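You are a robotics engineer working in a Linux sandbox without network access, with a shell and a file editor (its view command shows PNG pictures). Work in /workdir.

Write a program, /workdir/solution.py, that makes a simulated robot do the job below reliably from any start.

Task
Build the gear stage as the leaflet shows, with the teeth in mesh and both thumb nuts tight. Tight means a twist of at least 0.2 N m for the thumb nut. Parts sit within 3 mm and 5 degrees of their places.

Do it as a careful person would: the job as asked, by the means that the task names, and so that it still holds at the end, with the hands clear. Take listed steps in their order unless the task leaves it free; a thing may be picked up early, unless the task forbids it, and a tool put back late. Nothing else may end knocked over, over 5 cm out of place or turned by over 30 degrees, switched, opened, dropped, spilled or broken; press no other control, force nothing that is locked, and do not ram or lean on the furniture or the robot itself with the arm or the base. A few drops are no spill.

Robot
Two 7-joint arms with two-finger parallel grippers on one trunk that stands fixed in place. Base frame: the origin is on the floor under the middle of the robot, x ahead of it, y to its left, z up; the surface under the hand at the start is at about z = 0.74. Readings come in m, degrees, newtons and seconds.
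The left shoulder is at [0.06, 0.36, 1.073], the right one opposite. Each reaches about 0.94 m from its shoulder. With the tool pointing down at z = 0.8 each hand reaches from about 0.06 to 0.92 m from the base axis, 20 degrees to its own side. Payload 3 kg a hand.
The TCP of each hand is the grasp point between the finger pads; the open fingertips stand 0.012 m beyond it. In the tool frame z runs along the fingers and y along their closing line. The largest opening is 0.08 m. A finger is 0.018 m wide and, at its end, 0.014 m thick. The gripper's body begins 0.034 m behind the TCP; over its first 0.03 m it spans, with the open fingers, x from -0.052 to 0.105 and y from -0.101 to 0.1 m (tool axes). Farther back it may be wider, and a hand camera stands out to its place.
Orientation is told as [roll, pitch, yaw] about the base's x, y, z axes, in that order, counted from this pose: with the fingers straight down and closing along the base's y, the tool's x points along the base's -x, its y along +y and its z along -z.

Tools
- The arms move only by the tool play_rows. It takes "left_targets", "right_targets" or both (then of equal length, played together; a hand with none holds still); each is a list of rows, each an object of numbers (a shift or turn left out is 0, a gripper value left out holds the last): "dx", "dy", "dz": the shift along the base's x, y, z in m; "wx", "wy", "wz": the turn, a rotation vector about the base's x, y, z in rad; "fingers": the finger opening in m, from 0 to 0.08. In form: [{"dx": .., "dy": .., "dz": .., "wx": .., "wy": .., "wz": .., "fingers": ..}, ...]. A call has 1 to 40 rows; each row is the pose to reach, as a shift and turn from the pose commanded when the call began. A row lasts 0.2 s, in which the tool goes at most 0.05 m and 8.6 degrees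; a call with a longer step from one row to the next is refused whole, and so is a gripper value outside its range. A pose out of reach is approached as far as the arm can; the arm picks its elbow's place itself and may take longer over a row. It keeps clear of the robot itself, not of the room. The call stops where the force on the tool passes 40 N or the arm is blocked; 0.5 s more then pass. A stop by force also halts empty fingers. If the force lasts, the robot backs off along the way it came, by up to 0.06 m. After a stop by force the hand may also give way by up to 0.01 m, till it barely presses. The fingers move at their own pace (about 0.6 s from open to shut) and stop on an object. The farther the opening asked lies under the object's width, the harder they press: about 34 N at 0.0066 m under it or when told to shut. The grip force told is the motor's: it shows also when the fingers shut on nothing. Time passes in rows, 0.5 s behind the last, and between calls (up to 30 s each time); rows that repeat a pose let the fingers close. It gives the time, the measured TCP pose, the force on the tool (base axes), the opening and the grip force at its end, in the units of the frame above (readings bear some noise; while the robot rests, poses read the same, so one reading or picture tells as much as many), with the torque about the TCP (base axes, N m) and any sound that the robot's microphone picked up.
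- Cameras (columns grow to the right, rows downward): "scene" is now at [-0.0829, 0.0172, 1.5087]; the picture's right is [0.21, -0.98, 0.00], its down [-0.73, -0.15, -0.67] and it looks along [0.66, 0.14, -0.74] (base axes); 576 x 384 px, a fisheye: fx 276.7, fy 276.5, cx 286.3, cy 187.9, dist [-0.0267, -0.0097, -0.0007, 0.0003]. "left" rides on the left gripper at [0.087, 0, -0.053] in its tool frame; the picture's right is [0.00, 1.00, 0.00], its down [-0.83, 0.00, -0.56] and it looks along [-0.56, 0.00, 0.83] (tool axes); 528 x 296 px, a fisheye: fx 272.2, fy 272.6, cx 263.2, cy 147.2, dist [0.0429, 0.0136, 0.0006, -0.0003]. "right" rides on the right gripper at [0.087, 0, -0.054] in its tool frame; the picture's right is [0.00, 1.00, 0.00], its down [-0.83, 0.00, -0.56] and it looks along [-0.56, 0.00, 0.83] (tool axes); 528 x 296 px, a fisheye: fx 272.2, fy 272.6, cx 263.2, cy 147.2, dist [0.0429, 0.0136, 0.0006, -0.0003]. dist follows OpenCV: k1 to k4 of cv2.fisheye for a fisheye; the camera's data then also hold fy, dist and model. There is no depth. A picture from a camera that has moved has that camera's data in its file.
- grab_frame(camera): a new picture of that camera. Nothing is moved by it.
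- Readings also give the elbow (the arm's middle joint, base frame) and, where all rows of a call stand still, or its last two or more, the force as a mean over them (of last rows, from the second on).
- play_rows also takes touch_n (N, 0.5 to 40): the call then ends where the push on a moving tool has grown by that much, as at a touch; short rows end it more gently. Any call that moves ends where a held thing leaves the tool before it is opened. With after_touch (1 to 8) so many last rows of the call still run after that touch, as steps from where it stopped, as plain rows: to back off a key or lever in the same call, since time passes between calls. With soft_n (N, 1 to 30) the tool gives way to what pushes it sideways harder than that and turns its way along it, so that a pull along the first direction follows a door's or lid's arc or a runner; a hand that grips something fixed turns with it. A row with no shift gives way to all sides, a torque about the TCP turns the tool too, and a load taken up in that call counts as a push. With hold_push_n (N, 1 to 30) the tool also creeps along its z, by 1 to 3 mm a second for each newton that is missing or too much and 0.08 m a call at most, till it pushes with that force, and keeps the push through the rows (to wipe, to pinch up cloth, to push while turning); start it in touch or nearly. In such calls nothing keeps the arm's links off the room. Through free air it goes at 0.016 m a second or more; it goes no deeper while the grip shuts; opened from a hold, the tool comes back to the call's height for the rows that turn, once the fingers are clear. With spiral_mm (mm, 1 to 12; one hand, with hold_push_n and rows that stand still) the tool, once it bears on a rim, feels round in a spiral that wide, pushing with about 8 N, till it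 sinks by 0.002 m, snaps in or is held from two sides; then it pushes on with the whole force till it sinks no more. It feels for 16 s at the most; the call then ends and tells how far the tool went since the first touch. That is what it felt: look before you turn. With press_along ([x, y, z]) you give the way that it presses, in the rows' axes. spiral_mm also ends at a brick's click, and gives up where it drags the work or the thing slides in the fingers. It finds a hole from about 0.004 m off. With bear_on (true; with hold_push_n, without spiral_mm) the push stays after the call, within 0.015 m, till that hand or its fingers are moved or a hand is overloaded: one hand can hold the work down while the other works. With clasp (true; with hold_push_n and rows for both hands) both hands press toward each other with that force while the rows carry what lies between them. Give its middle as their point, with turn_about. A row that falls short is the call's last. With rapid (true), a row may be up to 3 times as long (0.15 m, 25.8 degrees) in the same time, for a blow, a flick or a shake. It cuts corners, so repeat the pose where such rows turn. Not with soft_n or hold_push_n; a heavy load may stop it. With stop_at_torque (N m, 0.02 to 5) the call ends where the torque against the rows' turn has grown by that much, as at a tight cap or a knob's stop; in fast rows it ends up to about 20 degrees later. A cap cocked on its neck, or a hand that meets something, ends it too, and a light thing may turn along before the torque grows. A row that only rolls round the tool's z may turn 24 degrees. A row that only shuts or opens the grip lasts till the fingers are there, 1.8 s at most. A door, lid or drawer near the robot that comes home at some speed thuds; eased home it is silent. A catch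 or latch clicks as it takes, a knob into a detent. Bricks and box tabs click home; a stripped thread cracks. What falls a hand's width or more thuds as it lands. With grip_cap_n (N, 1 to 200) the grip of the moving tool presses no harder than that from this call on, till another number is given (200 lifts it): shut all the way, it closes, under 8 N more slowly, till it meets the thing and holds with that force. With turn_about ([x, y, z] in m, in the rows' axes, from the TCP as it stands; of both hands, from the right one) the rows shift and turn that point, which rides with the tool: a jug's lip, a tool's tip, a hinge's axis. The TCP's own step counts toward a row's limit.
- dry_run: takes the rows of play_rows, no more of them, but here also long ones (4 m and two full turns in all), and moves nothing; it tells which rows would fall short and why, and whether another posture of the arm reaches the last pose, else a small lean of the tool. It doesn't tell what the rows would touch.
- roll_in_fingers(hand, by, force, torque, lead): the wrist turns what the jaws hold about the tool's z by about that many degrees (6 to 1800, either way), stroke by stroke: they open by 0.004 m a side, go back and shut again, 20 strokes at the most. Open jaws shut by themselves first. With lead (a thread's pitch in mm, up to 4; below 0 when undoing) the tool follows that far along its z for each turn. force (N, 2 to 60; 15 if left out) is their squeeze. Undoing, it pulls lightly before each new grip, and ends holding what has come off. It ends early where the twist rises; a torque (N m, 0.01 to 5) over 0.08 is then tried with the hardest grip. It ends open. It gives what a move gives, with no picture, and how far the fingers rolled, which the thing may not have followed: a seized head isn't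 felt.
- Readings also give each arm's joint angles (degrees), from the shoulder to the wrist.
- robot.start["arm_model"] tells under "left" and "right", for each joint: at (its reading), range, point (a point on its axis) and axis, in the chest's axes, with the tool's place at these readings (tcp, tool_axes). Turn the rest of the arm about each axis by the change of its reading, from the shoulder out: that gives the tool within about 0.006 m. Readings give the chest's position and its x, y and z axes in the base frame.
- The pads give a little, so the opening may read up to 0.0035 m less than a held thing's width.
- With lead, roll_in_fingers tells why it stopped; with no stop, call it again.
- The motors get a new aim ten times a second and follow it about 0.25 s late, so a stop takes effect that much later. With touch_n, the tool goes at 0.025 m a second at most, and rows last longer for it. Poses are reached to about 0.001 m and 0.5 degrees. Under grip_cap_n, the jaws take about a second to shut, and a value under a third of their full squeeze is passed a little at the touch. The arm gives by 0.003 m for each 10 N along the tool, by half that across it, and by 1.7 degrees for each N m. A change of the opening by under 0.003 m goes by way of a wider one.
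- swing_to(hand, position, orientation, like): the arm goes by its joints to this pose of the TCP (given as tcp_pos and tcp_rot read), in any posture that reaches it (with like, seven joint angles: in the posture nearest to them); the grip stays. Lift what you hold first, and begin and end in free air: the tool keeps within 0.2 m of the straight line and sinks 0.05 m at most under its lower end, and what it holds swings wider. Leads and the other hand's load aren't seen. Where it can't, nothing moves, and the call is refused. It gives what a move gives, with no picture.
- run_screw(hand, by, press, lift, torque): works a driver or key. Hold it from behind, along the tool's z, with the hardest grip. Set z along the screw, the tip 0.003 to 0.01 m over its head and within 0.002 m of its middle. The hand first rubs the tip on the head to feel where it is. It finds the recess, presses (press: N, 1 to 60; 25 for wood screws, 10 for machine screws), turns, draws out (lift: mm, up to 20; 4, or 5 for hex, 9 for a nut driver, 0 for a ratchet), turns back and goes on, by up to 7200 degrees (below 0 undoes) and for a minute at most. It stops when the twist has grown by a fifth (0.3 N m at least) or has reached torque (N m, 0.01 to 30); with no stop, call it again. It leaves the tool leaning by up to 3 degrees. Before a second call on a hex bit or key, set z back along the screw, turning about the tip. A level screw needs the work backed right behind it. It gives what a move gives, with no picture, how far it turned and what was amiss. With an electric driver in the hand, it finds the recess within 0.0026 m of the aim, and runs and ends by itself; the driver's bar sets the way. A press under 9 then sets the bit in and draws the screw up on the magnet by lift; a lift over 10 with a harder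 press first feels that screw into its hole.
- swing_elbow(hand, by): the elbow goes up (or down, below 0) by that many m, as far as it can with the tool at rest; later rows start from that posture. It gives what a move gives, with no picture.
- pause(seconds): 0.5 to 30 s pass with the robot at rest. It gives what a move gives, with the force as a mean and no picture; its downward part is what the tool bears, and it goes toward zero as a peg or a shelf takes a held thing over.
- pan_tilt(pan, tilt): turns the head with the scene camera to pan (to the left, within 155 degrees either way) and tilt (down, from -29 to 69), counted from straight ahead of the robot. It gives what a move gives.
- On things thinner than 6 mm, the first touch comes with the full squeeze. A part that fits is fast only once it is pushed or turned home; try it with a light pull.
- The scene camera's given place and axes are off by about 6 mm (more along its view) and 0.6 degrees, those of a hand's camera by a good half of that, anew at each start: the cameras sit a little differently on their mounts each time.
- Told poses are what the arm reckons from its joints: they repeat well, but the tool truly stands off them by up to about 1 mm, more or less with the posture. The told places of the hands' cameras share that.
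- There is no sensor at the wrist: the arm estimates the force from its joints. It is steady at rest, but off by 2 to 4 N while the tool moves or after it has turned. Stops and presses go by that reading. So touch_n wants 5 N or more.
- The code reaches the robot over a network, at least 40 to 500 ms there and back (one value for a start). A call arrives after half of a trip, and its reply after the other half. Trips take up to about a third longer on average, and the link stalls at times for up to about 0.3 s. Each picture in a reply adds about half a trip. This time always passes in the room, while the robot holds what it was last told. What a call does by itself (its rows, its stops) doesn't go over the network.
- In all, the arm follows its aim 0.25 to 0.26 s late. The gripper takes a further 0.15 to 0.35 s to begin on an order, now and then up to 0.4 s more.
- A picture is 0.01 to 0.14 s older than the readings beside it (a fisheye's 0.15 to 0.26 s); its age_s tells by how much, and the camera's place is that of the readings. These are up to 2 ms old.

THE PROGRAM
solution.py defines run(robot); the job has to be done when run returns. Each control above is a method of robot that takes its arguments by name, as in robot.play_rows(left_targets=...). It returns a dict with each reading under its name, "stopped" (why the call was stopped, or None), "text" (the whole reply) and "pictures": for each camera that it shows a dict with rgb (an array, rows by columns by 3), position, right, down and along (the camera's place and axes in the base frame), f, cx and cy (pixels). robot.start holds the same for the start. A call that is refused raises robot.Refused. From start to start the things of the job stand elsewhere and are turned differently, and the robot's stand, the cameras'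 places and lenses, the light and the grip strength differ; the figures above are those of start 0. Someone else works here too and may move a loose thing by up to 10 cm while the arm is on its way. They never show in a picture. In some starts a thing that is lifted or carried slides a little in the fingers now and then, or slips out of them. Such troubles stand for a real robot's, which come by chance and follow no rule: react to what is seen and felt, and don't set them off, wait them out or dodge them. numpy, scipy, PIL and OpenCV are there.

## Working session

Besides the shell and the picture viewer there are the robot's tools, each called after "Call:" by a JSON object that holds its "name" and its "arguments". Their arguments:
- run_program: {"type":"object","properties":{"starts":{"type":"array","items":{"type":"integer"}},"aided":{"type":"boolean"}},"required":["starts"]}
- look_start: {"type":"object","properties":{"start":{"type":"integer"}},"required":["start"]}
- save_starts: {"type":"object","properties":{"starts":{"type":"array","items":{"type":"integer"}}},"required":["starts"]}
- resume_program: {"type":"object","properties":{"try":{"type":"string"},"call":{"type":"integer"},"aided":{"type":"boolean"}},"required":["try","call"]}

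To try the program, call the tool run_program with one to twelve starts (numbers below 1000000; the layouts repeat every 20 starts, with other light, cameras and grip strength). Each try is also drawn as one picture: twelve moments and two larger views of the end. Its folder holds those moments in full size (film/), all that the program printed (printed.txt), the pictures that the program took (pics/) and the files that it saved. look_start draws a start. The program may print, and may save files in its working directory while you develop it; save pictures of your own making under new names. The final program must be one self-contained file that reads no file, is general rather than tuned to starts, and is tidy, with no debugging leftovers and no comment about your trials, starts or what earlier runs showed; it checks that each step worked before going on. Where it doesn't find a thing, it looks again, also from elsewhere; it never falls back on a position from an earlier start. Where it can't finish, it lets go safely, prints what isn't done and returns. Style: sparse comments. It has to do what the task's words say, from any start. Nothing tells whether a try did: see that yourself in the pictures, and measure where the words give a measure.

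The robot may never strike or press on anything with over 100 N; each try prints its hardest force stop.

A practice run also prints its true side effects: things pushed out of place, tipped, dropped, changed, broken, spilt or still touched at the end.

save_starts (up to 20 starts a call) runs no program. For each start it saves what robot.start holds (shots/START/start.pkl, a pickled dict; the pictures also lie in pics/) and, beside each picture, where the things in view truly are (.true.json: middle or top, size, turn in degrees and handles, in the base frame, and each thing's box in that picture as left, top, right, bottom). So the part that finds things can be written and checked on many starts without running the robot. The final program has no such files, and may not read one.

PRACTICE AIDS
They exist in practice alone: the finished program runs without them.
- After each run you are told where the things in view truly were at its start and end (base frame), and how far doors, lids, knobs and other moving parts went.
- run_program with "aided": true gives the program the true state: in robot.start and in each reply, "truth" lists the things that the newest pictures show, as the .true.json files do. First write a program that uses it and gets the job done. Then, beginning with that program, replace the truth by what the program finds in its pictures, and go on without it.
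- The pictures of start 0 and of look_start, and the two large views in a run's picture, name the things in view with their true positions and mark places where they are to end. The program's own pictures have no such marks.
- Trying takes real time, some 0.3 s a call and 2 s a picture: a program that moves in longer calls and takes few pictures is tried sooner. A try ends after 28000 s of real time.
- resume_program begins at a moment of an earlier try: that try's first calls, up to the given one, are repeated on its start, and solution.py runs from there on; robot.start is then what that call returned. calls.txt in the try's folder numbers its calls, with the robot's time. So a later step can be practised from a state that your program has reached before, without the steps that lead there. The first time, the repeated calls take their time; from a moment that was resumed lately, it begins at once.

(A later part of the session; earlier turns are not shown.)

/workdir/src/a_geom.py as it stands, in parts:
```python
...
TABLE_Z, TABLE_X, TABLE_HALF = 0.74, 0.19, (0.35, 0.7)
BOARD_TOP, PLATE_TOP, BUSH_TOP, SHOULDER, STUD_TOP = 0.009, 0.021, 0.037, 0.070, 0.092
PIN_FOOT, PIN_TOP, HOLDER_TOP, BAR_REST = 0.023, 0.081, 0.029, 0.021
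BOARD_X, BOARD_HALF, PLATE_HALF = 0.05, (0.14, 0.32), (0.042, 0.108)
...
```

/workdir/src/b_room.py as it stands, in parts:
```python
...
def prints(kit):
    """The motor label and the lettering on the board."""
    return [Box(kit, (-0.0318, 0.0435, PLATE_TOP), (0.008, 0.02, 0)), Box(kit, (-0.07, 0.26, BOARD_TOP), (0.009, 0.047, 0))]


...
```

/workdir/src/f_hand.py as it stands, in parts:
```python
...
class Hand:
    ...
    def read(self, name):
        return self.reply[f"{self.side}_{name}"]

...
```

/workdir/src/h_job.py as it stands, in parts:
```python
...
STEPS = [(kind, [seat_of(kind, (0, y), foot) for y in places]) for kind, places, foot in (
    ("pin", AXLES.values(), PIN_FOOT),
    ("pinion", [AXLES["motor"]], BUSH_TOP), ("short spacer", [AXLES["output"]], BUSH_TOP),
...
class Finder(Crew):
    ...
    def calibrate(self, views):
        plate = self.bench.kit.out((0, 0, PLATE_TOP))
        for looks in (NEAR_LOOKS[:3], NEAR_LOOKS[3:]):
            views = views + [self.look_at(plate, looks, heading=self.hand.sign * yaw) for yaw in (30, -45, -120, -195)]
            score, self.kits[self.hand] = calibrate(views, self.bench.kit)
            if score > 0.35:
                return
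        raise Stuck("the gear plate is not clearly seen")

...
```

```bash
cd /workdir && sed -n 290,540p src/h_job.py; cat devhook.py drops.py d_pins.py brief.sh
```

```text
                if part is None:
                    self.refuted.append(hint)
                    if expected:
                        self.look_around(kind, hint.frame.pos)
                elif part.kind == kind:
                    return part
                checked.append(part)
        raise Stuck(f"no {kind} was found")


class Builder(Finder):
    """Picks the parts up and puts them in their places."""

    def __init__(self, robot):
        super().__init__(robot)
        self.undone = [kind for kind, seats in STEPS for _ in seats]

    def reach_for(self, part):
        """Brings the open fingers round a part; returns the hold that they will have."""
        hand, grasp = self.hand, choose_grasp(self.hand, self.bench, part)
        if grasp is None:
            hand.failed.append((part.frame.pos, hand.angles))
            raise Trouble(f"the {hand.side} hand cannot grip it where it lies")
        pos, angles = grasp.pose
        self.travel(pos + 0.07 * UP, angles, fingers=grasp.opening)
        self.check(hand.go(pos + 0.03 * UP, step=0.02), "the way down was not free")
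        if hand.feel(pos[2]):
            hand.rise(0.0007)
            if hand.pos[2] > pos[2] + 0.003:
                hand.failed.append(grasp.pose)
                raise Trouble("the fingers met something on their way down")
        self.forget(part)
        return grasp.hold

    def pick(self, part):
        hand = self.hand
        self.hold = self.reach_for(part)
        hand.grip(0.0)
        self.check_hold()
        step, _ = way_out(self.bench, self.hold, hand.tool)
        self.check(not step.any() or hand.go(hand.pos + step, step=0.005), "it is caught")

    def reckon(self, view):
        """Updates the hold by a view of the fingers."""
        score, frame = fit_held(self.hold.kind, view, self.hold.frame)
        if score > 0.1:
            self.hold = self.hold._replace(frame=frame)

    def follow_kit(self, view):
        held = solids_of(self.hold.kind, view.tool.times(self.hold.frame))
        views, kit = [view.without(self.bench.parts() + held)], self.bench.kit
        score, fit = fit_level(KIT_OUTLINE, views, kit, 0.003)
        if score > 0.3 and score > borne_out(KIT_OUTLINE, views, kit[None], 0)[0] + 0.2:
            self.shift_kit(fit)

    def insert(self, seat, mouth):
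        """Lowers the held part till it stands at the seat; at the height of the mouth its hole or its foot must find its way."""
        hand, kind, first = self.hand, self.hold.kind, self.hold
        pose = plan_seating(hand, self.bench, first, self.bench.kit.times(seat))
        if pose is None:
            raise Trouble("it cannot be put in as it is held")
        depth = mouth - (seat.pos[2] - HALVES[kind])
        self.travel(pose[0] + (depth + 0.022) * UP, pose[1])
        view = hand.look()
        self.reckon(view)
        self.follow_kit(view)
        goal = self.bench.kit.times(seat)
        axes = goal.times(Frame((0, 0, 0), self.bench.kit.axes.T @ tool_axes(pose[1]) @ first.frame.axes)).axes @ self.hold.frame.axes.T
        angles = hand.stances(Frame([pose[0]], [axes]))[0][0]
        pos, lowest = goal.pos - axes @ self.hold.frame.pos, (goal.pos - axes @ first.frame.pos)[2]
        self.check(hand.go(pos + (depth + 0.008) * UP, angles, step=0.01), "the way down was not free")
        searches = 0
        for _ in range(12):
            hand.feel(min(lowest, pos[2]) - 0.003)
            self.check_hold()
            if hand.tool.out(self.hold.frame.pos)[2] > goal.pos[2] + 0.002:
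                self.reckon(hand.look())
            short = hand.tool.out(self.hold.frame.pos)[2] - goal.pos[2]
            if short < 0.002:
                return
            if "gear" in kind and short < 0.013:
                hand.rise(0.0025)
                hand.go(angles=hand.angles + (0, 0, 2.2))
            elif searches < 2:
                searches += 1
                hand.play([(hand.pos, hand.angles)] * 3, hold_push_n=10, spiral_mm=2 + 2 * searches, press_along=[0, 0, -1])
            else:
                break
        raise Trouble(f"it stops {short * 1000:.0f} mm above its place")

    def lay_down(self):
        """Sets the held part down where it can be gripped anew from above."""
        hand, hold, bench = self.hand, self.hold, self.bench
        if hold.kind == "pin" and hold.plain:
            seats = [seat for seat in HOLDER_SEATS if clearance(bench.kit.out([seat.pos]), bench.parts()) > 0.01]
            seats = [seat for seat in seats if plan_seating(hand, bench, hold, bench.kit.times(seat))]
            if seats:
                self.insert(seats[0], HOLDER_TOP)
                return self.leave(bench.kit.out(seats[0].pos))
        on_side, on_foot = (laying(hold, flipped)[1] for flipped in (True, False))
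        pose = plan_laying(hand, bench, hold, on_side < (30 if hold.kind == "pin" else on_foot - 20), self.hands)
        if pose is None:
            raise Stuck(f"there is no room to set the {hold.kind} down")
        self.travel(pose[0] + 0.06 * UP, pose[1])
        self.check(hand.go(pose[0] + 0.016 * UP, step=0.02), "the way down was not free")
        hand.feel(pose[0][2] - 0.003, force=6)
        return self.leave(hand.tool.out(hold.frame.pos))

    def leave(self, pos):
        part = Part(self.hold.kind, Frame(pos), 1.0)
        self.let_go()
        self.note([part], 1)
        return part

    def turn_nut(self, degrees, pos, pace):
        """Grips the nut, turns it clockwise and lets go; returns the twist that the letting go relieved."""
        hand, width = self.hand, GRIPS["nut"][1]
        hand.grip(0.0, grip_cap_n=NUT_GRIP)
        if not hand.grips(width):
            raise Trouble("it is not between the fingers")
        self.check(hand.go(pos, hand.angles - (0, 0, degrees), degrees=pace), "the turn was stopped")
        wound = hand.read("ft_torque")[2]
        hand.grip(width + 0.011)
        return wound - hand.read("ft_torque")[2]

    def screw(self, seat, height):
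        """Runs the nut between the open fingers down from that height, till they slip on it, and measures its twist."""
        hand, sink, twist = self.hand, THREAD_PITCH * STROKE / 360, 0.0
        low = np.append(hand.pos[:2], TABLE_Z + seat.pos[2] + GRIPS["nut"][0])
        start = (0, 0, hand.easy_yaw(low) + STROKE / 2)
        for _ in range(4):
            self.check(hand.go(low + height * UP, start), "the turn was stopped")
            for level in np.arange(height, -0.001, -sink):
                self.check(hand.go(angles=start, degrees=22), "the turn was stopped")
                self.turn_nut(STROKE, low + max(level - sink, 0) * UP, 22)
            # The fingers bear the most twist on a flat of the knurl, so short turns try every phase.
            for _ in range(14):
                twist = max(twist, self.turn_nut(2.3, low, 1.2))
                if twist > TIGHT + 0.02:
                    return
            height = 0.001
        if twist < TIGHT / 2:
            raise Trouble("it does not get tight")
        if twist < TIGHT:
            print(f"Not sure that a nut is tight: the fingers slip on it at {twist:.2f} N m.")

    def seated(self, part):
        """Whether a look, or more from other sides, shows the part where it was left."""
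        views = [self.hand.look()]
        while True:
            score, frame = fit_standing(part.kind, views, part.frame)
            off = frame.pos - part.frame.pos
            if score > least_score(part.kind) and np.hypot(*off[:2]) < 0.0025 and -0.004 < off[2] < 0.0025:
                return True
            if len(views) == 3:
                return False
            views.append(self.look_at(part.frame.pos, NEAR_LOOKS, views, but=part))

    def attempt(self, kind, seats):
        """Fetches a part and brings it nearer to its place; returns the seat if it is now there."""
        part = self.find(kind, seats)
        seat, height = self.nearest_seat(seats, part), THREAD * (kind == "nut")
        off, upright = self.bench.kit.into(part.frame.pos) - seat.pos, lean_of(part.frame.axis) < 1
        if not upright or np.hypot(*off[:2]) > 0.0025 or off[2] > height + 0.002:
            self.pick(part)
            if not fit_to_insert(self.hold, upright):
                self.lay_down()
                return self.lift()
            mouth = BUSH_TOP if kind == "pin" else STUD_TOP if kind in ("bar", "nut") else PIN_TOP
            self.insert(seat.nudged([0, 0, height, 0, 0, 0]), mouth)
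            part = self.leave(self.bench.kit.out(seat.pos))
        elif kind == "nut":
            self.reach_for(part)
            part, height = Part(kind, self.bench.kit.times(seat), 1.0), max(off[2], 0)
            self.note([part], 1)
        if kind == "nut":
            self.screw(seat, height)
        self.lift()
        if not self.seated(part):
            raise Trouble("it is not seen in its place")
        self.forget(part)
        return seat

    def recover(self):
        """Leaves the hand empty and clear, and looks for what may have moved."""
        lost, place = None if self.holding() else self.hold, self.hand.pos
        if lost:
            self.let_go()
        self.lift()
        if self.hold:
            self.lay_down()
            self.lift()
        if lost:
            self.look_around(lost.kind, place)
        else:
            self.refit_kit()

    def install(self, kind, seats):
        upset = False
        for _ in range(10):
            try:
                if upset:
                    self.recover()
                upset, seat = False, self.attempt(kind, seats)
                if seat:
                    return seat
            except (Trouble, self.robot.Refused) as trouble:
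                print(f"{kind}: {trouble}")
                upset = True
        raise Stuck(f"the {kind} would not go in its place")

    def build(self):
        self.take_stock()
        for kind, seats in STEPS:
            free = list(seats)
            while free:
                seat = self.install(kind, free)
                free.remove(seat)
                self.bench.built.append((kind, seat))
                self.undone.remove(kind)
            for part in [part for part in self.hints if not set(family(part.kind)) & set(self.undone)]:
                self.forget(part)

    def finish(self):
        """Sets down what is still held and takes the hands clear."""
        def set_down():
            if self.holding():
                self.lift()
                self.lay_down()

        def open_fingers():
            if self.hold:
                self.let_go()

        for step in (set_down, open_fingers, self.lift, self.park) if self.bench and self.hand else ():
            try:
                step()
            except (Stuck, Trouble, self.robot.Refused) as problem:
                print(problem)


def run(robot):
    builder = Builder(robot)
    try:
        builder.build()
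        print("The gear stage is built.")
    except (Stuck, Trouble, robot.Refused) as problem:
        print(f"Stopped: {problem}. Not in place: {', '.join(builder.undone)}.")
    finally:
        builder.finish()


import pickle, time, traceback, resource
LOG, PICS = open("log.txt", "w"), []
def log(*a):
    print(*[np.round(x, 4) if isinstance(x, (np.ndarray, float, np.floating)) else x for x in a], file=LOG, flush=True)
np.set_printoptions(suppress=True, linewidth=200)
TRUTH, NAMES = {}, {'pinion': 'brass pinion', 'nut': 'thumb nut', 'pin': 'axle pin', 'bar': 'bridge bar'}
def truth_of(kind, pos):
    T = [t for t in TRUTH.get('now') or [] if t['name'] == NAMES.get(kind, kind)]
    if not T: return ''
    t = min(T, key=lambda t: np.linalg.norm(t['centre'] - pos))
    return 'err %s tilt %s' % (np.round((pos - t['centre']) * 1e3, 1), t['tilt'])
class Spy:
    def __init__(s, r): s.r, s.start, s.Refused, s.n, s.t, s.last = r, r.start, r.Refused, 0, 0, r.start
    def __getattr__(s, name):
        def call(**k):
            s.n += 1; out = getattr(s.r, name)(**k); s.t = out.get('t', s.t)
            if name == 'grab_frame':
                TRUTH['now'] = out.get('truth'); side = k['camera']
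                PICS.append(('%d' % s.n, side, out['pictures'][side], out.get('truth'), {a: b for a, b in s.last.items() if a not in ('pictures', 'text', 'truth', 'arm_model')}))
                log('   #%d pic %d %s' % (s.n, len(PICS) - 1, side))
            else:
                s.last = out; side = k.get('hand') or ('left' if 'left_targets' in k else 'right')
                opts = {a: b for a, b in k.items() if 'targets' not in a}; extra = [l for l in out['text'].split('\n') if not l.startswith(('t:', 'left_', 'right_', 'chest', 'head', 'left joints', 'right joints', 'stops so far'))]
                log('   #%d t%.0f' % (s.n, s.t), side[0], opts or '', *[out[side + '_' + a] for a in ('tcp_pos', 'tcp_rot', 'opening', 'ft_force')], 'q3', out[side + '_joint angles'][2], ' | '.join(extra)[:400])
            return out
        return call
def spy(owner, name, show):
    f = owner[name] if isinstance(owner, dict) else getattr(owner, name)
    def g(*a, **k):
        t = time.process_time(); r = f(*a, **k); log(name.upper(), *show(r, *a), 'cpu %.1f' % (time.process_time() - t)); return r
    owner.__setitem__(name, g) if isinstance(owner, dict) else setattr(owner, name, g)
def pt(p): return '%s %.2f %s lean %.0f %s' % (p.kind, p.score, np.round(p.frame.pos, 4), lean_of(p.frame.axis), truth_of(p.kind, p.frame.pos))
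GL = globals()
spy(GL, 'locate', lambda r, *a: (r[0], r[1].pos, r[1].yaw))
spy(GL, 'calibrate', lambda r, v, k: (r[0], r[1].pos, r[1].yaw, 'mount', (v[0].eye.mount.pos - v[0].eye.told.pos) * 1e3, truth_of('gear plate', r[1].pos), MOUNTS.__setitem__(len(MOUNTS), (v[0].eye.mount.pos, v[0].eye.mount.axes, r[1].pos, r[1].axes))))
MOUNTS = {}
spy(Finder, 'scan', lambda r, s, kind, *a: (kind, *['\n      ' + pt(p) for p in r]))
spy(GL, 'choose_grasp', lambda g, h, b, p: (h.side, p.kind) + ((g.cost, g.hold.plain, g.hold.frame.pos, g.opening, *g.pose) if g else (None,)))
spy(GL, 'fit_held', lambda r, kind, v, h: (kind, r[0], (r[1].pos - h.pos) * 1e3, 'tip %.1f' % np.degrees(np.arccos(min(1, r[1].axis @ h.axis))), truth_of(kind, v.tool.out(r[1].pos))))
spy(GL, 'fit_standing', lambda r, kind, v, f: (kind, len(v), r[0], (r[1].pos - f.pos) * 1e3, truth_of(kind, r[1].pos)))
_follow = Builder.follow_kit
def follow(s, view):
    views, kit = [view.without(s.bench.parts() + solids_of(s.hold.kind, view.tool.times(s.hold.frame)))], s.bench.kit
    score, fit = fit_level(KIT_OUTLINE, views, kit, 0.003)
    log('KIT', score, float(borne_out(KIT_OUTLINE, views, kit[None], 0)[0]), (fit.pos - kit.pos) * 1e3, fit.yaw - kit.yaw); _follow(s, view)
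Builder.follow_kit = follow
spy(Builder, 'turn_nut', lambda r, s, d, *a: (d, r))
spy(Finder, 'refit_kit', lambda r, s: (s.bench.kit.pos, s.bench.kit.yaw))
_attempt = Builder.attempt
def attempt(s, kind, seats):
    log('ATTEMPT', kind, 't', s.robot.t)
    try: r = _attempt(s, kind, seats)
    except Trouble as e: log('TROUBLE', kind, e); raise
    log('DONE' if r else 'AGAIN', kind); return r
Builder.attempt = attempt
_run = run
def run(robot):
    r = Spy(robot)
    try: _run(r)
    except Exception: log(traceback.format_exc()); print(traceback.format_exc()[-600:])
    print('t %.0f calls %d pics %d cpu %.0f mem %d' % (r.t, r.n, len(PICS), time.process_time(), resource.getrusage(0).ru_maxrss // 1024))
    pickle.dump((PICS, MOUNTS), open('log.pkl', 'wb'))

RNG, BUILDER = np.random.default_rng(), []
_init = Builder.__init__
def init(s, robot): _init(s, robot); BUILDER.append(s)
Builder.__init__ = init
_travel = Crew.travel
def travel(s, pos, angles, fingers=None):
    hold, hand = s.hold, s.hand
    if not (hold and hold.plain and DROP.get(hold.kind, 0) > 0 and RNG.random() < CHANCE): return _travel(s, pos, angles, fingers)
    DROP[hold.kind] -= 1
    corners = route(hand, s.bench, (np.array(pos, float), np.array(angles, float)), s.skin())
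    hand.go(*corners[0], step=0.02); s.check_hold()
    poses = [corners[0]] + [p for a, b in zip(corners, corners[1:]) for p in between(a, b, 0.03, 8)] + [corners[-1]] * 3
    k = RNG.integers(0, min(len(poses) - 2, 18)); start, rows = tool_axes(hand.angles), []
    for i, (p, a) in enumerate(poses[:k + 3]):
        spin = Rotation.from_matrix(tool_axes(a) @ start.T).as_rotvec()
        rows.append(dict(zip(("dx", "dy", "dz", "wx", "wy", "wz"), map(float, (*(p - hand.pos), *spin))), fingers=hold.width + 0.012 if i >= k else 0.0))
    hand.reply = s.robot.play_rows(**{hand.side + '_targets': rows}); hand.resync(); hand.grip(0.0)
    log('DROP', hold.kind, 'at kit', s.bench.kit.into(poses[min(k + 1, len(poses) - 1)][0])); print('(drop %s)' % hold.kind)
    s.check_hold()
    raise Trouble('still held')
Crew.travel = travel
DROP, CHANCE = {'pin': 3}, 0.7
del STEPS[1:-2]
_build_install = Builder.install
def install(s, kind, seats):
    if kind != 'pin': raise Stuck('pins done')
    return _build_install(s, kind, seats)
Builder.install = install
#!/bin/bash
# brief.sh run [from-pattern]: the log without plain moves
grep -v "^   #[0-9]* pic" runs/$1/log.txt | grep -v "^TURN_NUT" | awk '/^   #/{ if ($0 ~ /left the tool|stopped|reach|spiral|touch:|felt/) print; next } {print}' | sed 's/np.float64//g; s/ cpu [0-9.]*//; s/  */ /g' | cut -c1-${2:-190}
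```

```bash
cd /workdir && cp -r src tmp/src_ctx6 && python3 - <<'E'
import re
p='src/a_geom.py'; s=open(p).read()
s=s.replace("BOARD_TOP, PLATE_TOP, BUSH_TOP, SHOULDER, STUD_TOP = 0.009, 0.021, 0.037, 0.070, 0.092\nPIN_FOOT, PIN_TOP, HOLDER_TOP, BAR_REST = 0.023, 0.081, 0.029, 0.021",
"BOARD_TOP, PLATE_RIM, PLATE_TOP, BUSH_TOP, SHOULDER, STUD_TOP = 0.009, 0.021, 0.023, 0.037, 0.070, 0.092\nPIN_TOP, HOLDER_TOP, BAR_REST = 0.081, 0.029, 0.021")
open(p,'w').write(s)
p='src/d_kit.py'; s=open(p).read()
s=s.replace("PLATE_TOP","PLATE_RIM"); open(p,'w').write(s)
p='src/b_room.py'; s=open(p).read()
s=s.replace("(-0.0318, 0.0435, PLATE_TOP)","(-0.0318, 0.0435, PLATE_RIM)"); open(p,'w').write(s)
p='src/h_job.py'; s=open(p).read()
s=s.replace("PIN_FOOT","PLATE_TOP"); open(p,'w').write(s)
E
grep -n "PIN_FOOT\|PLATE_RIM\|PLATE_TOP" src/*.py | cut -c1-150; ./build.sh; ls runs | tail -8; df -h /workdir | tail -1; du -sh runs
```

```text
src/a_geom.py:19:BOARD_TOP, PLATE_RIM, PLATE_TOP, BUSH_TOP, SHOULDER, STUD_TOP = 0.009, 0.021, 0.023, 0.037, 0.070, 0.092
src/b_room.py:37:    solids = [Box(kit, (0, 0, PLATE_TOP / 2), (*PLATE_HALF, PLATE_TOP / 2))]
src/b_room.py:46:    return [Box(kit, (-0.0318, 0.0435, PLATE_RIM), (0.008, 0.02, 0)), Box(kit, (-0.07, 0.26, BOARD_TOP), (0.009, 0.047, 0))]
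src/d_kit.py:8:    edges = [loop(rectangle((0.042, 0.1084)), PLATE_RIM, 1, piece=0.008),
src/d_kit.py:9:             loop(rectangle((0.0076, 0.0192), (-0.0318, 0.0435)), PLATE_RIM, 1),
src/d_kit.py:12:        edges += [loop(circle(0.0111, (0, y)), BUSH_TOP - 0.0003, 1), contour(0.0111, PLATE_RIM + 0.003, BUSH_TOP, (0, y))]
src/d_kit.py:26:    inner, outer = np.vstack(rings[:2]), np.vstack([*rings[2:], raised(grid((0, 0), (0.03, 0.09), 0.03), PLATE_RIM)])
src/h_job.py:9:    ("pin", AXLES.values(), PLATE_TOP),
src/h_job.py:155:        plate = self.bench.kit.out((0, 0, PLATE_TOP))
src/h_job.py:182:        plate, views = self.bench.kit.out((0, 0, PLATE_TOP)), []
1773 solution.py
017_start52
017_start57
018_start1
019_start1
020_start43
020_start49
020_start52
020_start57
/dev/vda        252G  3.1G   79G   4% /
1.7G	runs
```

Call:
{"name": "run_program", "arguments": {"starts": [61,62,63,64,67,68,69,70,72,73,74,76], "aided": true}}

```text
start 61: the program ran to its end; ended at 702 s after 314 calls; force stops 0; side effects: none; picture: runs/021_start61/film.png
truly, at the start (base frame, m): axle pin middle [0.54, 0.09, 0.778], turned -90.0 degrees; axle pin middle [0.54, 0.14, 0.778], turned -90.0 degrees; axle pin middle [0.54, 0.19, 0.778], turned -90.0 degrees; brass pinion middle [0.581, -0.124, 0.754], turned 164.0 degrees; double gear middle [0.528, 0.335, 0.75], turned 57.0 degrees; output gear middle [0.311, -0.374, 0.759], turned 25.0 degrees; short spacer middle [0.644, -0.318, 0.745], turned -13.0 degrees; short spacer middle [0.543, 0.055, 0.754], turned 39.0 degrees; long spacer middle [0.446, 0.083, 0.76], turned -54.0 degrees; bridge bar middle [0.535, -0.08, 0.765], turned -90.0 degrees; thumb nut middle [0.54, -0.221, 0.757], turned -173.0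 degrees; thumb nut middle [0.281, -0.128, 0.748], turned -47.0 degrees; gear stage leaflet middle [0.739, -0.045, 0.873], turned -87.0 degrees; gear kit board middle [0.455, -0.08, 0.754], turned -90.0 degrees; gear plate middle [0.405, -0.08, 0.79], turned -90.0 degrees
truly, at the end (base frame, m): axle pin middle [0.405, -0.037, 0.792], turned -77.0 degrees; axle pin middle [0.405, -0.081, 0.792], turned -122.0 degrees; axle pin middle [0.405, -0.123, 0.792], turned -90.0 degrees; brass pinion middle [0.405, -0.037, 0.782], turned 104.0 degrees; double gear middle [0.405, -0.081, 0.787], turned 57.0 degrees; output gear middle [0.311, -0.374, 0.759], turned 25.0 degrees; short spacer middle [0.405, -0.122, 0.782], turned -11.0 degrees; short spacer middle [0.543, 0.055, 0.754], turned 39.0 degrees; long spacer middle [0.446, 0.083, 0.76], turned -54.0 degrees; bridge bar middle [0.535, -0.08, 0.765], turned -90.0 degrees; thumb nut middle [0.54, -0.221, 0.757], turned -173.0 degrees; thumb nut middle [0.281, -0.128, 0.748], turned -47.0 degrees
the way was not free (out of reach)
the way was not free (out of reach)
output gear: the way was not free (out of reach)
the way was not free (out of reach)
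the way was not free (out of reach)
the way was not free (out of reach)
output gear: no look at [ 0.31 -0.37  0.76]
output gear: the way was not free (out of reach)
output gear: the way was not free (out of reach)
the way was not free (out of reach)
the way was not free (out of reach)
the way was not free (out of reach)
output gear: no look at [ 0.31 -0.37  0.76]
the way was not free (out of reach)
output gear: the way was not free (out of reach)
output gear: the way was not free (out of reach)
output gear: the way was not free (out of reach)
output gear: the way was not free (out of reach)
output gear: the way was not free (out of reach)
Stopped: the output gear would not go in its place. Not in place: output gear, long spacer, short spacer, bar, nut, nut.
t 702 calls 314 pics 111 cpu 135 mem 483

start 62: the program ran to its end; ended at 1208 s after 580 calls; force stops 0; side effects: none; picture: runs/021_start62/film.png
truly, at the start (base frame, m): axle pin middle [0.69, 0.19, 0.778], turned -90.0 degrees; axle pin middle [0.69, 0.24, 0.778], turned -90.0 degrees; axle pin middle [0.69, 0.29, 0.778], turned -90.0 degrees; brass pinion middle [0.748, -0.056, 0.753], turned -104.0 degrees; double gear middle [0.612, 0.286, 0.759], turned 33.0 degrees; output gear middle [0.482, -0.211, 0.759], turned -40.0 degrees; short spacer middle [0.62, -0.291, 0.754], turned 81.0 degrees; short spacer middle [0.468, -0.005, 0.754], turned -24.0 degrees; long spacer middle [0.735, 0.336, 0.76], turned -17.0 degrees; bridge bar middle [0.685, 0.02, 0.765], turned -90.0 degrees; thumb nut middle [0.741, -0.179, 0.757], turned 175.0 degrees; thumb nut middle [0.456, -0.093, 0.752], turned -95.0 degrees; gear plate middle [0.555, 0.02, 0.79], turned -90.0 degrees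; gear kit board middle [0.605, 0.02, 0.754], turned -90.0 degrees
truly, at the end (base frame, m): axle pin middle [0.555, 0.062, 0.792], turned -87.0 degrees; axle pin middle [0.554, 0.019, 0.792], turned -133.0 degrees; axle pin middle [0.553, -0.023, 0.792], turned -68.0 degrees; brass pinion middle [0.555, 0.062, 0.782], turned -156.0 degrees; double gear middle [0.554, 0.019, 0.787], turned 59.0 degrees; output gear middle [0.554, -0.023, 0.798], turned -24.0 degrees; short spacer middle [0.554, 0.019, 0.803], turned 79.0 degrees; long spacer middle [0.555, 0.062, 0.798], turned -24.0 degrees; bridge bar middle [0.554, 0.02, 0.814], turned -91.0 degrees; thumb nut middle [0.556, 0.107, 0.826], turned 157.0 degrees; thumb nut middle [0.553, -0.069, 0.826], turned -116.0 degrees
pin: the pin is not in the fingers
output gear: the output gear is not in the fingers
The gear stage is built.
t 1208 calls 580 pics 119 cpu 162 mem 490

start 63: the simulator could not run this start; take another

start 64: the program ran to its end; ended at 884 s after 419 calls; force stops 0; side effects: none; picture: runs/021_start64/film.png
truly, at the start (base frame, m): axle pin middle [0.54, 0.09, 0.778], turned -90.0 degrees; axle pin middle [0.54, 0.14, 0.778], turned -90.0 degrees; axle pin middle [0.54, 0.19, 0.778], turned -90.0 degrees; brass pinion middle [0.432, -0.242, 0.754], turned -80.0 degrees; double gear middle [0.448, 0.251, 0.757], turned 164.0 degrees; output gear middle [0.48, -0.418, 0.756], turned -19.0 degrees; short spacer middle [0.285, -0.128, 0.745], turned 63.0 degrees; short spacer middle [0.492, -0.181, 0.754], turned 102.0 degrees; long spacer middle [0.627, 0.183, 0.751], turned 68.0 degrees; bridge bar middle [0.535, -0.08, 0.765], turned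 -90.0 degrees; thumb nut middle [0.327, -0.177, 0.757], turned -179.0 degrees; thumb nut middle [0.572, -0.22, 0.757], turned -7.0 degrees; gear plate middle [0.405, -0.08, 0.79], turned -90.0 degrees; gear kit board middle [0.455, -0.08, 0.754], turned -90.0 degrees; gear stage leaflet middle [0.725, -0.202, 0.873], turned -88.0 degrees
truly, at the end (base frame, m): axle pin middle [0.405, -0.037, 0.792], turned -91.0 degrees; axle pin middle [0.405, -0.079, 0.792], turned -120.0 degrees; axle pin middle [0.404, -0.122, 0.792], turned -97.0 degrees; brass pinion middle [0.404, -0.037, 0.782], turned -5.0 degrees; double gear middle [0.404, -0.08, 0.787], turned 164.0 degrees; output gear middle [0.404, -0.122, 0.798], turned -12.0 degrees; long spacer middle [0.405, -0.037, 0.798], turned 69.0 degrees; bridge bar middle [0.405, -0.08, 0.814], turned -90.0 degrees; thumb nut middle [0.404, -0.167, 0.826], turned 160.0 degrees; thumb nut middle [0.405, 0.009, 0.826], turned -27.0 degrees
pin: the pin is not in the fingers
long spacer: the long spacer is not in the fingers
The gear stage is built.
t 884 calls 419 pics 77 cpu 111 mem 503

start 67: the simulator could not run this start; take another

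start 68: the program ran to its end; ended at 1112 s after 482 calls; force stops 1, the hardest at 40 N; side effects: none; picture: runs/021_start68/film.png
truly, at the start (base frame, m): axle pin middle [0.64, 0.09, 0.778], turned -90.0 degrees; axle pin middle [0.64, 0.14, 0.778], turned -90.0 degrees; axle pin middle [0.64, 0.19, 0.778], turned -90.0 degrees; brass pinion middle [0.389, 0.048, 0.745], turned 30.0 degrees; double gear middle [0.466, 0.193, 0.759], turned 45.0 degrees; output gear middle [0.396, -0.346, 0.756], turned -55.0 degrees; short spacer middle [0.376, -0.061, 0.745], turned 153.0 degrees; short spacer middle [0.512, -0.372, 0.754], turned 147.0 degrees; long spacer middle [0.596, 0.041, 0.76], turned -84.0 degrees; bridge bar middle [0.635, -0.08, 0.765], turned -90.0 degrees; thumb nut middle [0.705, -0.059, 0.75], turned -79.0 degrees; thumb nut middle [0.547, -0.301, 0.757], turned 122.0 degrees; gear plate middle [0.505, -0.08, 0.79], turned -90.0 degrees; gear kit board middle [0.555, -0.08, 0.754], turned -90.0 degrees; gear stage leaflet middle [0.875, -0.141, 0.873], turned -98.0 degrees
truly, at the end (base frame, m): axle pin middle [0.505, -0.031, 0.792], turned -90.0 degrees; axle pin middle [0.505, -0.074, 0.792], turned -119.0 degrees; axle pin middle [0.505, -0.116, 0.792], turned -90.0 degrees; brass pinion middle [0.505, -0.031, 0.782], turned 30.0 degrees; double gear middle [0.505, -0.074, 0.787], turned 44.0 degrees; output gear middle [0.505, -0.116, 0.798], turned -104.0 degrees; short spacer middle [0.505, -0.116, 0.782], turned 138.0 degrees; short spacer middle [0.505, -0.074, 0.803], turned 149.0 degrees; long spacer middle [0.505, -0.031, 0.798], turned -37.0 degrees; bridge bar middle [0.505, -0.073, 0.814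], turned -90.0 degrees; thumb nut middle [0.505, 0.014, 0.826], turned -123.0 degrees; thumb nut middle [0.505, -0.162, 0.826], turned 110.0 degrees
nut: the turn was stopped (stopped in row 8 (right hand): the force on the tool passed its limit at 40 N (the readings are from after the stop); the commanded pose is now the measured one)
nut: it is not between the fingers
The gear stage is built.
t 1112 calls 482 pics 85 cpu 174 mem 529

start 69: the program ran to its end; ended at 933 s after 456 calls; force stops 0; side effects: none; picture: runs/021_start69/film.png
truly, at the start (base frame, m): axle pin middle [0.54, 0.19, 0.778], turned -90.0 degrees; axle pin middle [0.54, 0.24, 0.778], turned -90.0 degrees; axle pin middle [0.54, 0.29, 0.778], turned -90.0 degrees; brass pinion middle [0.29, 0.152, 0.745], turned -64.0 degrees; double gear middle [0.685, 0.266, 0.75], turned 10.0 degrees; output gear middle [0.361, -0.229, 0.759], turned 69.0 degrees; short spacer middle [0.569, -0.257, 0.754], turned -14.0 degrees; short spacer middle [0.494, -0.297, 0.754], turned -117.0 degrees; long spacer middle [0.275, -0.124, 0.751], turned -93.0 degrees; bridge bar middle [0.535, 0.02, 0.765], turned -90.0 degrees; thumb nut middle [0.333, -0.042, 0.757], turned 151.0 degrees; thumb nut middle [0.494, -0.345, 0.748], turned -167.0 degrees; gear stage leaflet middle [0.775, -0.021, 0.873], turned -99.0 degrees; gear kit board middle [0.455, 0.02, 0.754], turned -90.0 degrees; gear plate middle [0.405, 0.02, 0.79], turned -90.0 degrees
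truly, at the end (base frame, m): axle pin middle [0.405, 0.063, 0.792], turned -90.0 degrees; axle pin middle [0.405, 0.02, 0.792], turned -45.0 degrees; axle pin middle [0.404, -0.022, 0.792], turned -86.0 degrees; brass pinion middle [0.405, 0.062, 0.782], turned -82.0 degrees; double gear middle [0.405, 0.02, 0.787], turned 10.0 degrees; output gear middle [0.404, -0.022, 0.798], turned 14.0 degrees; short spacer middle [0.405, 0.02, 0.803], turned -118.0 degrees; long spacer middle [0.405, 0.062, 0.798], turned -77.0 degrees; bridge bar middle [0.405, 0.021, 0.814], turned -91.0 degrees; thumb nut middle [0.403, -0.068, 0.826], turned 127.0 degrees; thumb nut middle [0.474, -0.24, 0.757], turned -172.0 degrees
Stopped: the nut would not go in its place. Not in place: nut.
t 933 calls 456 pics 86 cpu 134 mem 513

start 70: the simulator could not run this start; take another

start 72: the simulator could not run this start; take another

start 73: the simulator could not run this start; take another

start 74: the program ran to its end; ended at 866 s after 415 calls; force stops 0; side effects: none; picture: runs/021_start74/film.png
truly, at the start (base frame, m): axle pin middle [0.54, 0.14, 0.778], turned -90.0 degrees; axle pin middle [0.54, 0.19, 0.778], turned -90.0 degrees; axle pin middle [0.54, 0.24, 0.778], turned -90.0 degrees; brass pinion middle [0.464, -0.205, 0.754], turned 115.0 degrees; double gear middle [0.298, 0.089, 0.756], turned 118.0 degrees; output gear middle [0.442, -0.369, 0.756], turned -46.0 degrees; short spacer middle [0.317, -0.185, 0.754], turned 66.0 degrees; short spacer middle [0.587, -0.128, 0.754], turned -44.0 degrees; long spacer middle [0.419, 0.322, 0.751], turned -85.0 degrees; bridge bar middle [0.535, -0.03, 0.765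], turned -90.0 degrees; thumb nut middle [0.591, -0.328, 0.757], turned 125.0 degrees; thumb nut middle [0.316, -0.014, 0.757], turned 28.0 degrees; gear stage leaflet middle [0.777, 0.014, 0.873], turned -106.0 degrees; gear kit board middle [0.455, -0.03, 0.754], turned -90.0 degrees; gear plate middle [0.405, -0.03, 0.79], turned -90.0 degrees
truly, at the end (base frame, m): axle pin middle [0.405, 0.012, 0.792], turned -92.0 degrees; axle pin middle [0.404, -0.031, 0.792], turned -96.0 degrees; axle pin middle [0.404, -0.073, 0.792], turned 20.0 degrees; brass pinion middle [0.405, 0.012, 0.782], turned 112.0 degrees; double gear middle [0.404, -0.031, 0.787], turned -180.0 degrees; output gear middle [0.404, -0.073, 0.798], turned -45.0 degrees; short spacer middle [0.404, -0.031, 0.803], turned -40.0 degrees; long spacer middle [0.405, 0.012, 0.798], turned -83.0 degrees; bridge bar middle [0.405, -0.03, 0.814], turned -91.0 degrees; thumb nut middle [0.404, -0.119, 0.826], turned 103.0 degrees; thumb nut middle [0.405, 0.057, 0.826], turned 0.0 degrees
pin: the pin is not in the fingers
pin: the pin is not in the fingers
The gear stage is built.
t 866 calls 415 pics 79 cpu 121 mem 494

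start 76: the program ran to its end; ended at 1087 s after 439 calls; force stops 2, the hardest at 40 N; side effects: none; picture: runs/021_start76/film.png
truly, at the start (base frame, m): axle pin middle [0.64, 0.29, 0.778], turned -90.0 degrees; axle pin middle [0.64, 0.34, 0.778], turned -90.0 degrees; axle pin middle [0.64, 0.39, 0.778], turned -90.0 degrees; brass pinion middle [0.431, 0.039, 0.754], turned -71.0 degrees; double gear middle [0.411, 0.425, 0.759], turned -155.0 degrees; output gear middle [0.407, 0.133, 0.758], turned -68.0 degrees; short spacer middle [0.423, -0.213, 0.745], turned -80.0 degrees; short spacer middle [0.649, -0.237, 0.745], turned 173.0 degrees; long spacer middle [0.393, 0.356, 0.751], turned -41.0 degrees; bridge bar middle [0.635, 0.12, 0.765], turned -90.0 degrees; thumb nut middle [0.423, -0.074, 0.757], turned -32.0 degrees; thumb nut middle [0.483, -0.208, 0.752], turned 99.0 degrees; gear plate middle [0.505, 0.12, 0.79], turned -90.0 degrees; gear kit board middle [0.555, 0.12, 0.754], turned -90.0 degrees; gear stage leaflet middle [0.874, 0.089, 0.873], turned -79.0 degrees
truly, at the end (base frame, m): axle pin middle [0.505, 0.171, 0.792], turned -89.0 degrees; axle pin middle [0.504, 0.129, 0.792], turned -58.0 degrees; axle pin middle [0.504, 0.086, 0.792], turned -96.0 degrees; brass pinion middle [0.504, 0.171, 0.782], turned -130.0 degrees; double gear middle [0.504, 0.129, 0.787], turned 149.0 degrees; output gear middle [0.504, 0.086, 0.798], turned -5.0 degrees; long spacer middle [0.504, 0.171, 0.798], turned -70.0 degrees; bridge bar middle [0.505, 0.128, 0.814], turned -91.0 degrees; thumb nut middle [0.503, 0.041, 0.826], turned -53.0 degrees; thumb nut middle [0.505, 0.217, 0.826], turned 80.0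 degrees
pinion: it is not seen in its place
nut: the turn was stopped (stopped in row 8 (left hand): the force on the tool passed its limit at 40 N (the readings are from after the stop); the commanded pose is now the measured one)
nut: the turn was stopped (stopped in row 2 (left hand): the force on the tool passed its limit at 40 N (the readings are from after the stop); the commanded pose is now the measured one)
The gear stage is built.
t 1087 calls 439 pics 89 cpu 170 mem 489
```

```bash
cd /workdir; free -m; ls runs | grep ^021; ls runs/021_start63 2>/dev/null; ./brief.sh 021_start69 | tail -70
```

```text
               total        used        free      shared  buff/cache   available
Mem:            3984         370        3341          13         498        3614
Swap:              0           0           0
021_start61
021_start62
021_start63
021_start64
021_start67
021_start68
021_start69
021_start70
021_start72
021_start73
021_start74
021_start76
log.txt
pics
printed.txt
solution.py
ATTEMPT nut t 655.2
SCAN nut 
 nut 0.47 [ 0.4942 -0.3447 0.748 ] lean 0 err [0.2 0.3 0. ] tilt 0
FIT_STANDING nut 1 0.4975 [ 0.0068 -0.1976 -1.1697] err [ 0.2 0.1 -1.2] tilt 0
CHOOSE_GRASP right nut 0.3812 False [0.006 0. 0.0065] 0.0396 [ 0.4957 -0.3389 0.7545] [ 0. -0. 75.]
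 #327 t681 r {'touch_n': 6} [0.4759, -0.2339, 0.7632] [0.2, 0.0, 75.1] 0.0254 [0.4, 0.7, 2.8] q3 16.7 stopped in row 7 (right hand): the force on the tool changed by as much as was asked; th
AGAIN nut
ATTEMPT nut t 684.3
SCAN nut 
 nut 0.47 [ 0.4739 -0.2386 0.757 ] lean 0 err [-0.1 0.4 -0. ] tilt 0
FIT_STANDING nut 1 0.4542 [ 0.5535 -0.2467 -1.123 ] err [ 0.4 0.1 -1.1] tilt 0
CHOOSE_GRASP right nut 0.3819 False [-0.006 0. 0.0065] 0.0396 [ 0.4797 -0.2402 0.7635] [ -0. -0. 165.]
 #341 t709 r {'touch_n': 6} [0.4807, -0.2407, 0.7637] [0.0, 0.1, 165.0] 0.0254 [-0.1, -0.4, 0.3] q3 24.4 stopped in row 7 (right hand): the force on the tool changed by as much as was asked;
AGAIN nut
ATTEMPT nut t 713.0
SCAN nut 
 nut 0.48 [ 0.4732 -0.239 0.757 ] lean 0 err [ 0.2 1. -0. ] tilt 0
FIT_STANDING nut 1 0.4662 [ 0.1514 -0.4354 -0.7781] err [ 0.4 0.6 -0.8] tilt 0
CHOOSE_GRASP right nut 0.3826 False [0.006 0. 0.0065] 0.0396 [ 0.4748 -0.2332 0.7635] [ 0. -0. 75.]
 #355 t741 r {'touch_n': 6} [0.4759, -0.2339, 0.7633] [0.1, -0.1, 74.9] 0.0254 [-0.4, 0.2, 1.5] q3 16.6 stopped in row 7 (right hand): the force on the tool changed by as much as was asked; 
AGAIN nut
ATTEMPT nut t 744.5
SCAN nut 
 nut 0.47 [ 0.4737 -0.2398 0.757 ] lean 0 err [-0.3 0.2 -0. ] tilt 0
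FIT_STANDING nut 1 0.4546 [ 0.5432 -0.2916 -1.1869] err [ 0.2 -0.1 -1.2] tilt 0
CHOOSE_GRASP right nut 0.382 False [-0.006 0. 0.0065] 0.0396 [ 0.4795 -0.2414 0.7635] [ -0. -0. 165.]
 #369 t768 r {'touch_n': 6} [0.48, -0.2403, 0.7637] [0.1, 0.0, 165.2] 0.0253 [1.8, -0.4, -0.2] q3 24.2 stopped in row 7 (right hand): the force on the tool changed by as much as was asked; t
AGAIN nut
ATTEMPT nut t 771.9
SCAN nut 
 nut 0.47 [ 0.4735 -0.2388 0.757 ] lean 0 err [-0.5 1.2 -0. ] tilt 0
FIT_STANDING nut 1 0.4658 [ 0.001 -0.4467 -0.369 ] err [-0.5 0.7 -0.4] tilt 0
CHOOSE_GRASP right nut 0.3825 False [0.006 0. 0.0065] 0.0396 [ 0.4751 -0.233 0.7635] [ 0. -0. 75.]
 #383 t795 r {'touch_n': 6} [0.476, -0.2333, 0.7629] [0.0, -0.1, 74.9] 0.0253 [-0.3, -0.5, -0.4] q3 16.3 stopped in row 7 (right hand): the force on the tool changed by as much as was asked;
AGAIN nut
ATTEMPT nut t 797.9
SCAN nut 
 nut 0.49 [ 0.4743 -0.2396 0.757 ] lean 0 err [-0.7 0.4 -0. ] tilt 0
FIT_STANDING nut 1 0.4718 [ 0.1468 -0.2669 -0.868 ] err [-0.5 0.1 -0.9] tilt 0
CHOOSE_GRASP right nut 0.3818 False [-0.006 0. 0.0065] 0.0396 [ 0.4801 -0.2412 0.7635] [ -0. -0. 165.]
 #397 t820 r {'touch_n': 6} [0.4805, -0.2406, 0.7633] [0.0, -0.2, 164.9] 0.0252 [-0.1, 1.0, -0.5] q3 24.5 stopped in row 7 (right hand): the force on the tool changed by as much as was asked
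AGAIN nut
ATTEMPT nut t 823.8
SCAN nut 
 nut 0.47 [ 0.4738 -0.2389 0.757 ] lean 0 err [-0.2 0.1 -0. ] tilt 0
FIT_STANDING nut 1 0.4664 [ 0.0858 -0.2523 -1.3107] err [-0.1 -0.1 -1.3] tilt 0
CHOOSE_GRASP right nut 0.3825 False [0.006 0. 0.0065] 0.0396 [ 0.4754 -0.2331 0.7635] [ 0. -0. 75.]
 #411 t847 r {'touch_n': 6} [0.4764, -0.2336, 0.7638] [0.0, -0.1, 75.0] 0.0252 [1.2, 0.6, -0.1] q3 16.5 stopped in row 7 (right hand): the force on the tool changed by as much as was asked; 
AGAIN nut
ATTEMPT nut t 850.0
SCAN nut 
 nut 0.49 [ 0.4743 -0.2388 0.757 ] lean 0 err [-0.7 0.2 -0. ] tilt 0
FIT_STANDING nut 1 0.4596 [ 0.4551 -0.2654 -0.8341] err [-0.2 -0.1 -0.8] tilt 0
CHOOSE_GRASP right nut 0.3818 False [-0.006 0. 0.0065] 0.0396 [ 0.4801 -0.2404 0.7635] [ -0. -0. 165.]
 #425 t873 r {'touch_n': 6} [0.4806, -0.2408, 0.7629] [0.1, 0.0, 164.8] 0.0252 [-1.0, 0.2, 1.4] q3 24.1 stopped in row 7 (right hand): the force on the tool changed by as much as was asked; 
AGAIN nut
ATTEMPT nut t 876.1
SCAN nut 
 nut 0.48 [ 0.474 -0.2392 0.757 ] lean 0 err [ 0. 0.8 -0. ] tilt 0
FIT_STANDING nut 1 0.4717 [ 0.2122 -0.3921 -0.8292] err [ 0.3 0.5 -0.8] tilt 0
CHOOSE_GRASP right nut 0.3824 False [0.006 0. 0.0065] 0.0396 [ 0.4756 -0.2334 0.7635] [ 0. -0. 75.]
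 #439 t899 r {'touch_n': 6} [0.4761, -0.2337, 0.7633] [0.0, 0.1, 75.0] 0.0252 [0.3, -0.5, -0.2] q3 16.3 stopped in row 7 (right hand): the force on the tool changed by as much as was asked; 
AGAIN nut
ATTEMPT nut t 902.6
SCAN nut 
 nut 0.48 [ 0.4743 -0.2394 0.757 ] lean 0 err [-0.7 0.6 -0. ] tilt 0
FIT_STANDING nut 1 0.4547 [ 0.2497 -0.2759 -1.2179] err [-0.4 0.4 -1.2] tilt 0
CHOOSE_GRASP right nut 0.3818 False [-0.006 0. 0.0065] 0.0396 [ 0.4801 -0.2409 0.7635] [ -0. -0. 165.]
 #453 t925 r {'touch_n': 6} [0.4807, -0.241, 0.7633] [0.0, -0.2, 165.0] 0.0252 [-2.2, -0.2, 0.3] q3 25.4 stopped in row 7 (right hand): the force on the tool changed by as much as was asked;
AGAIN nut
```

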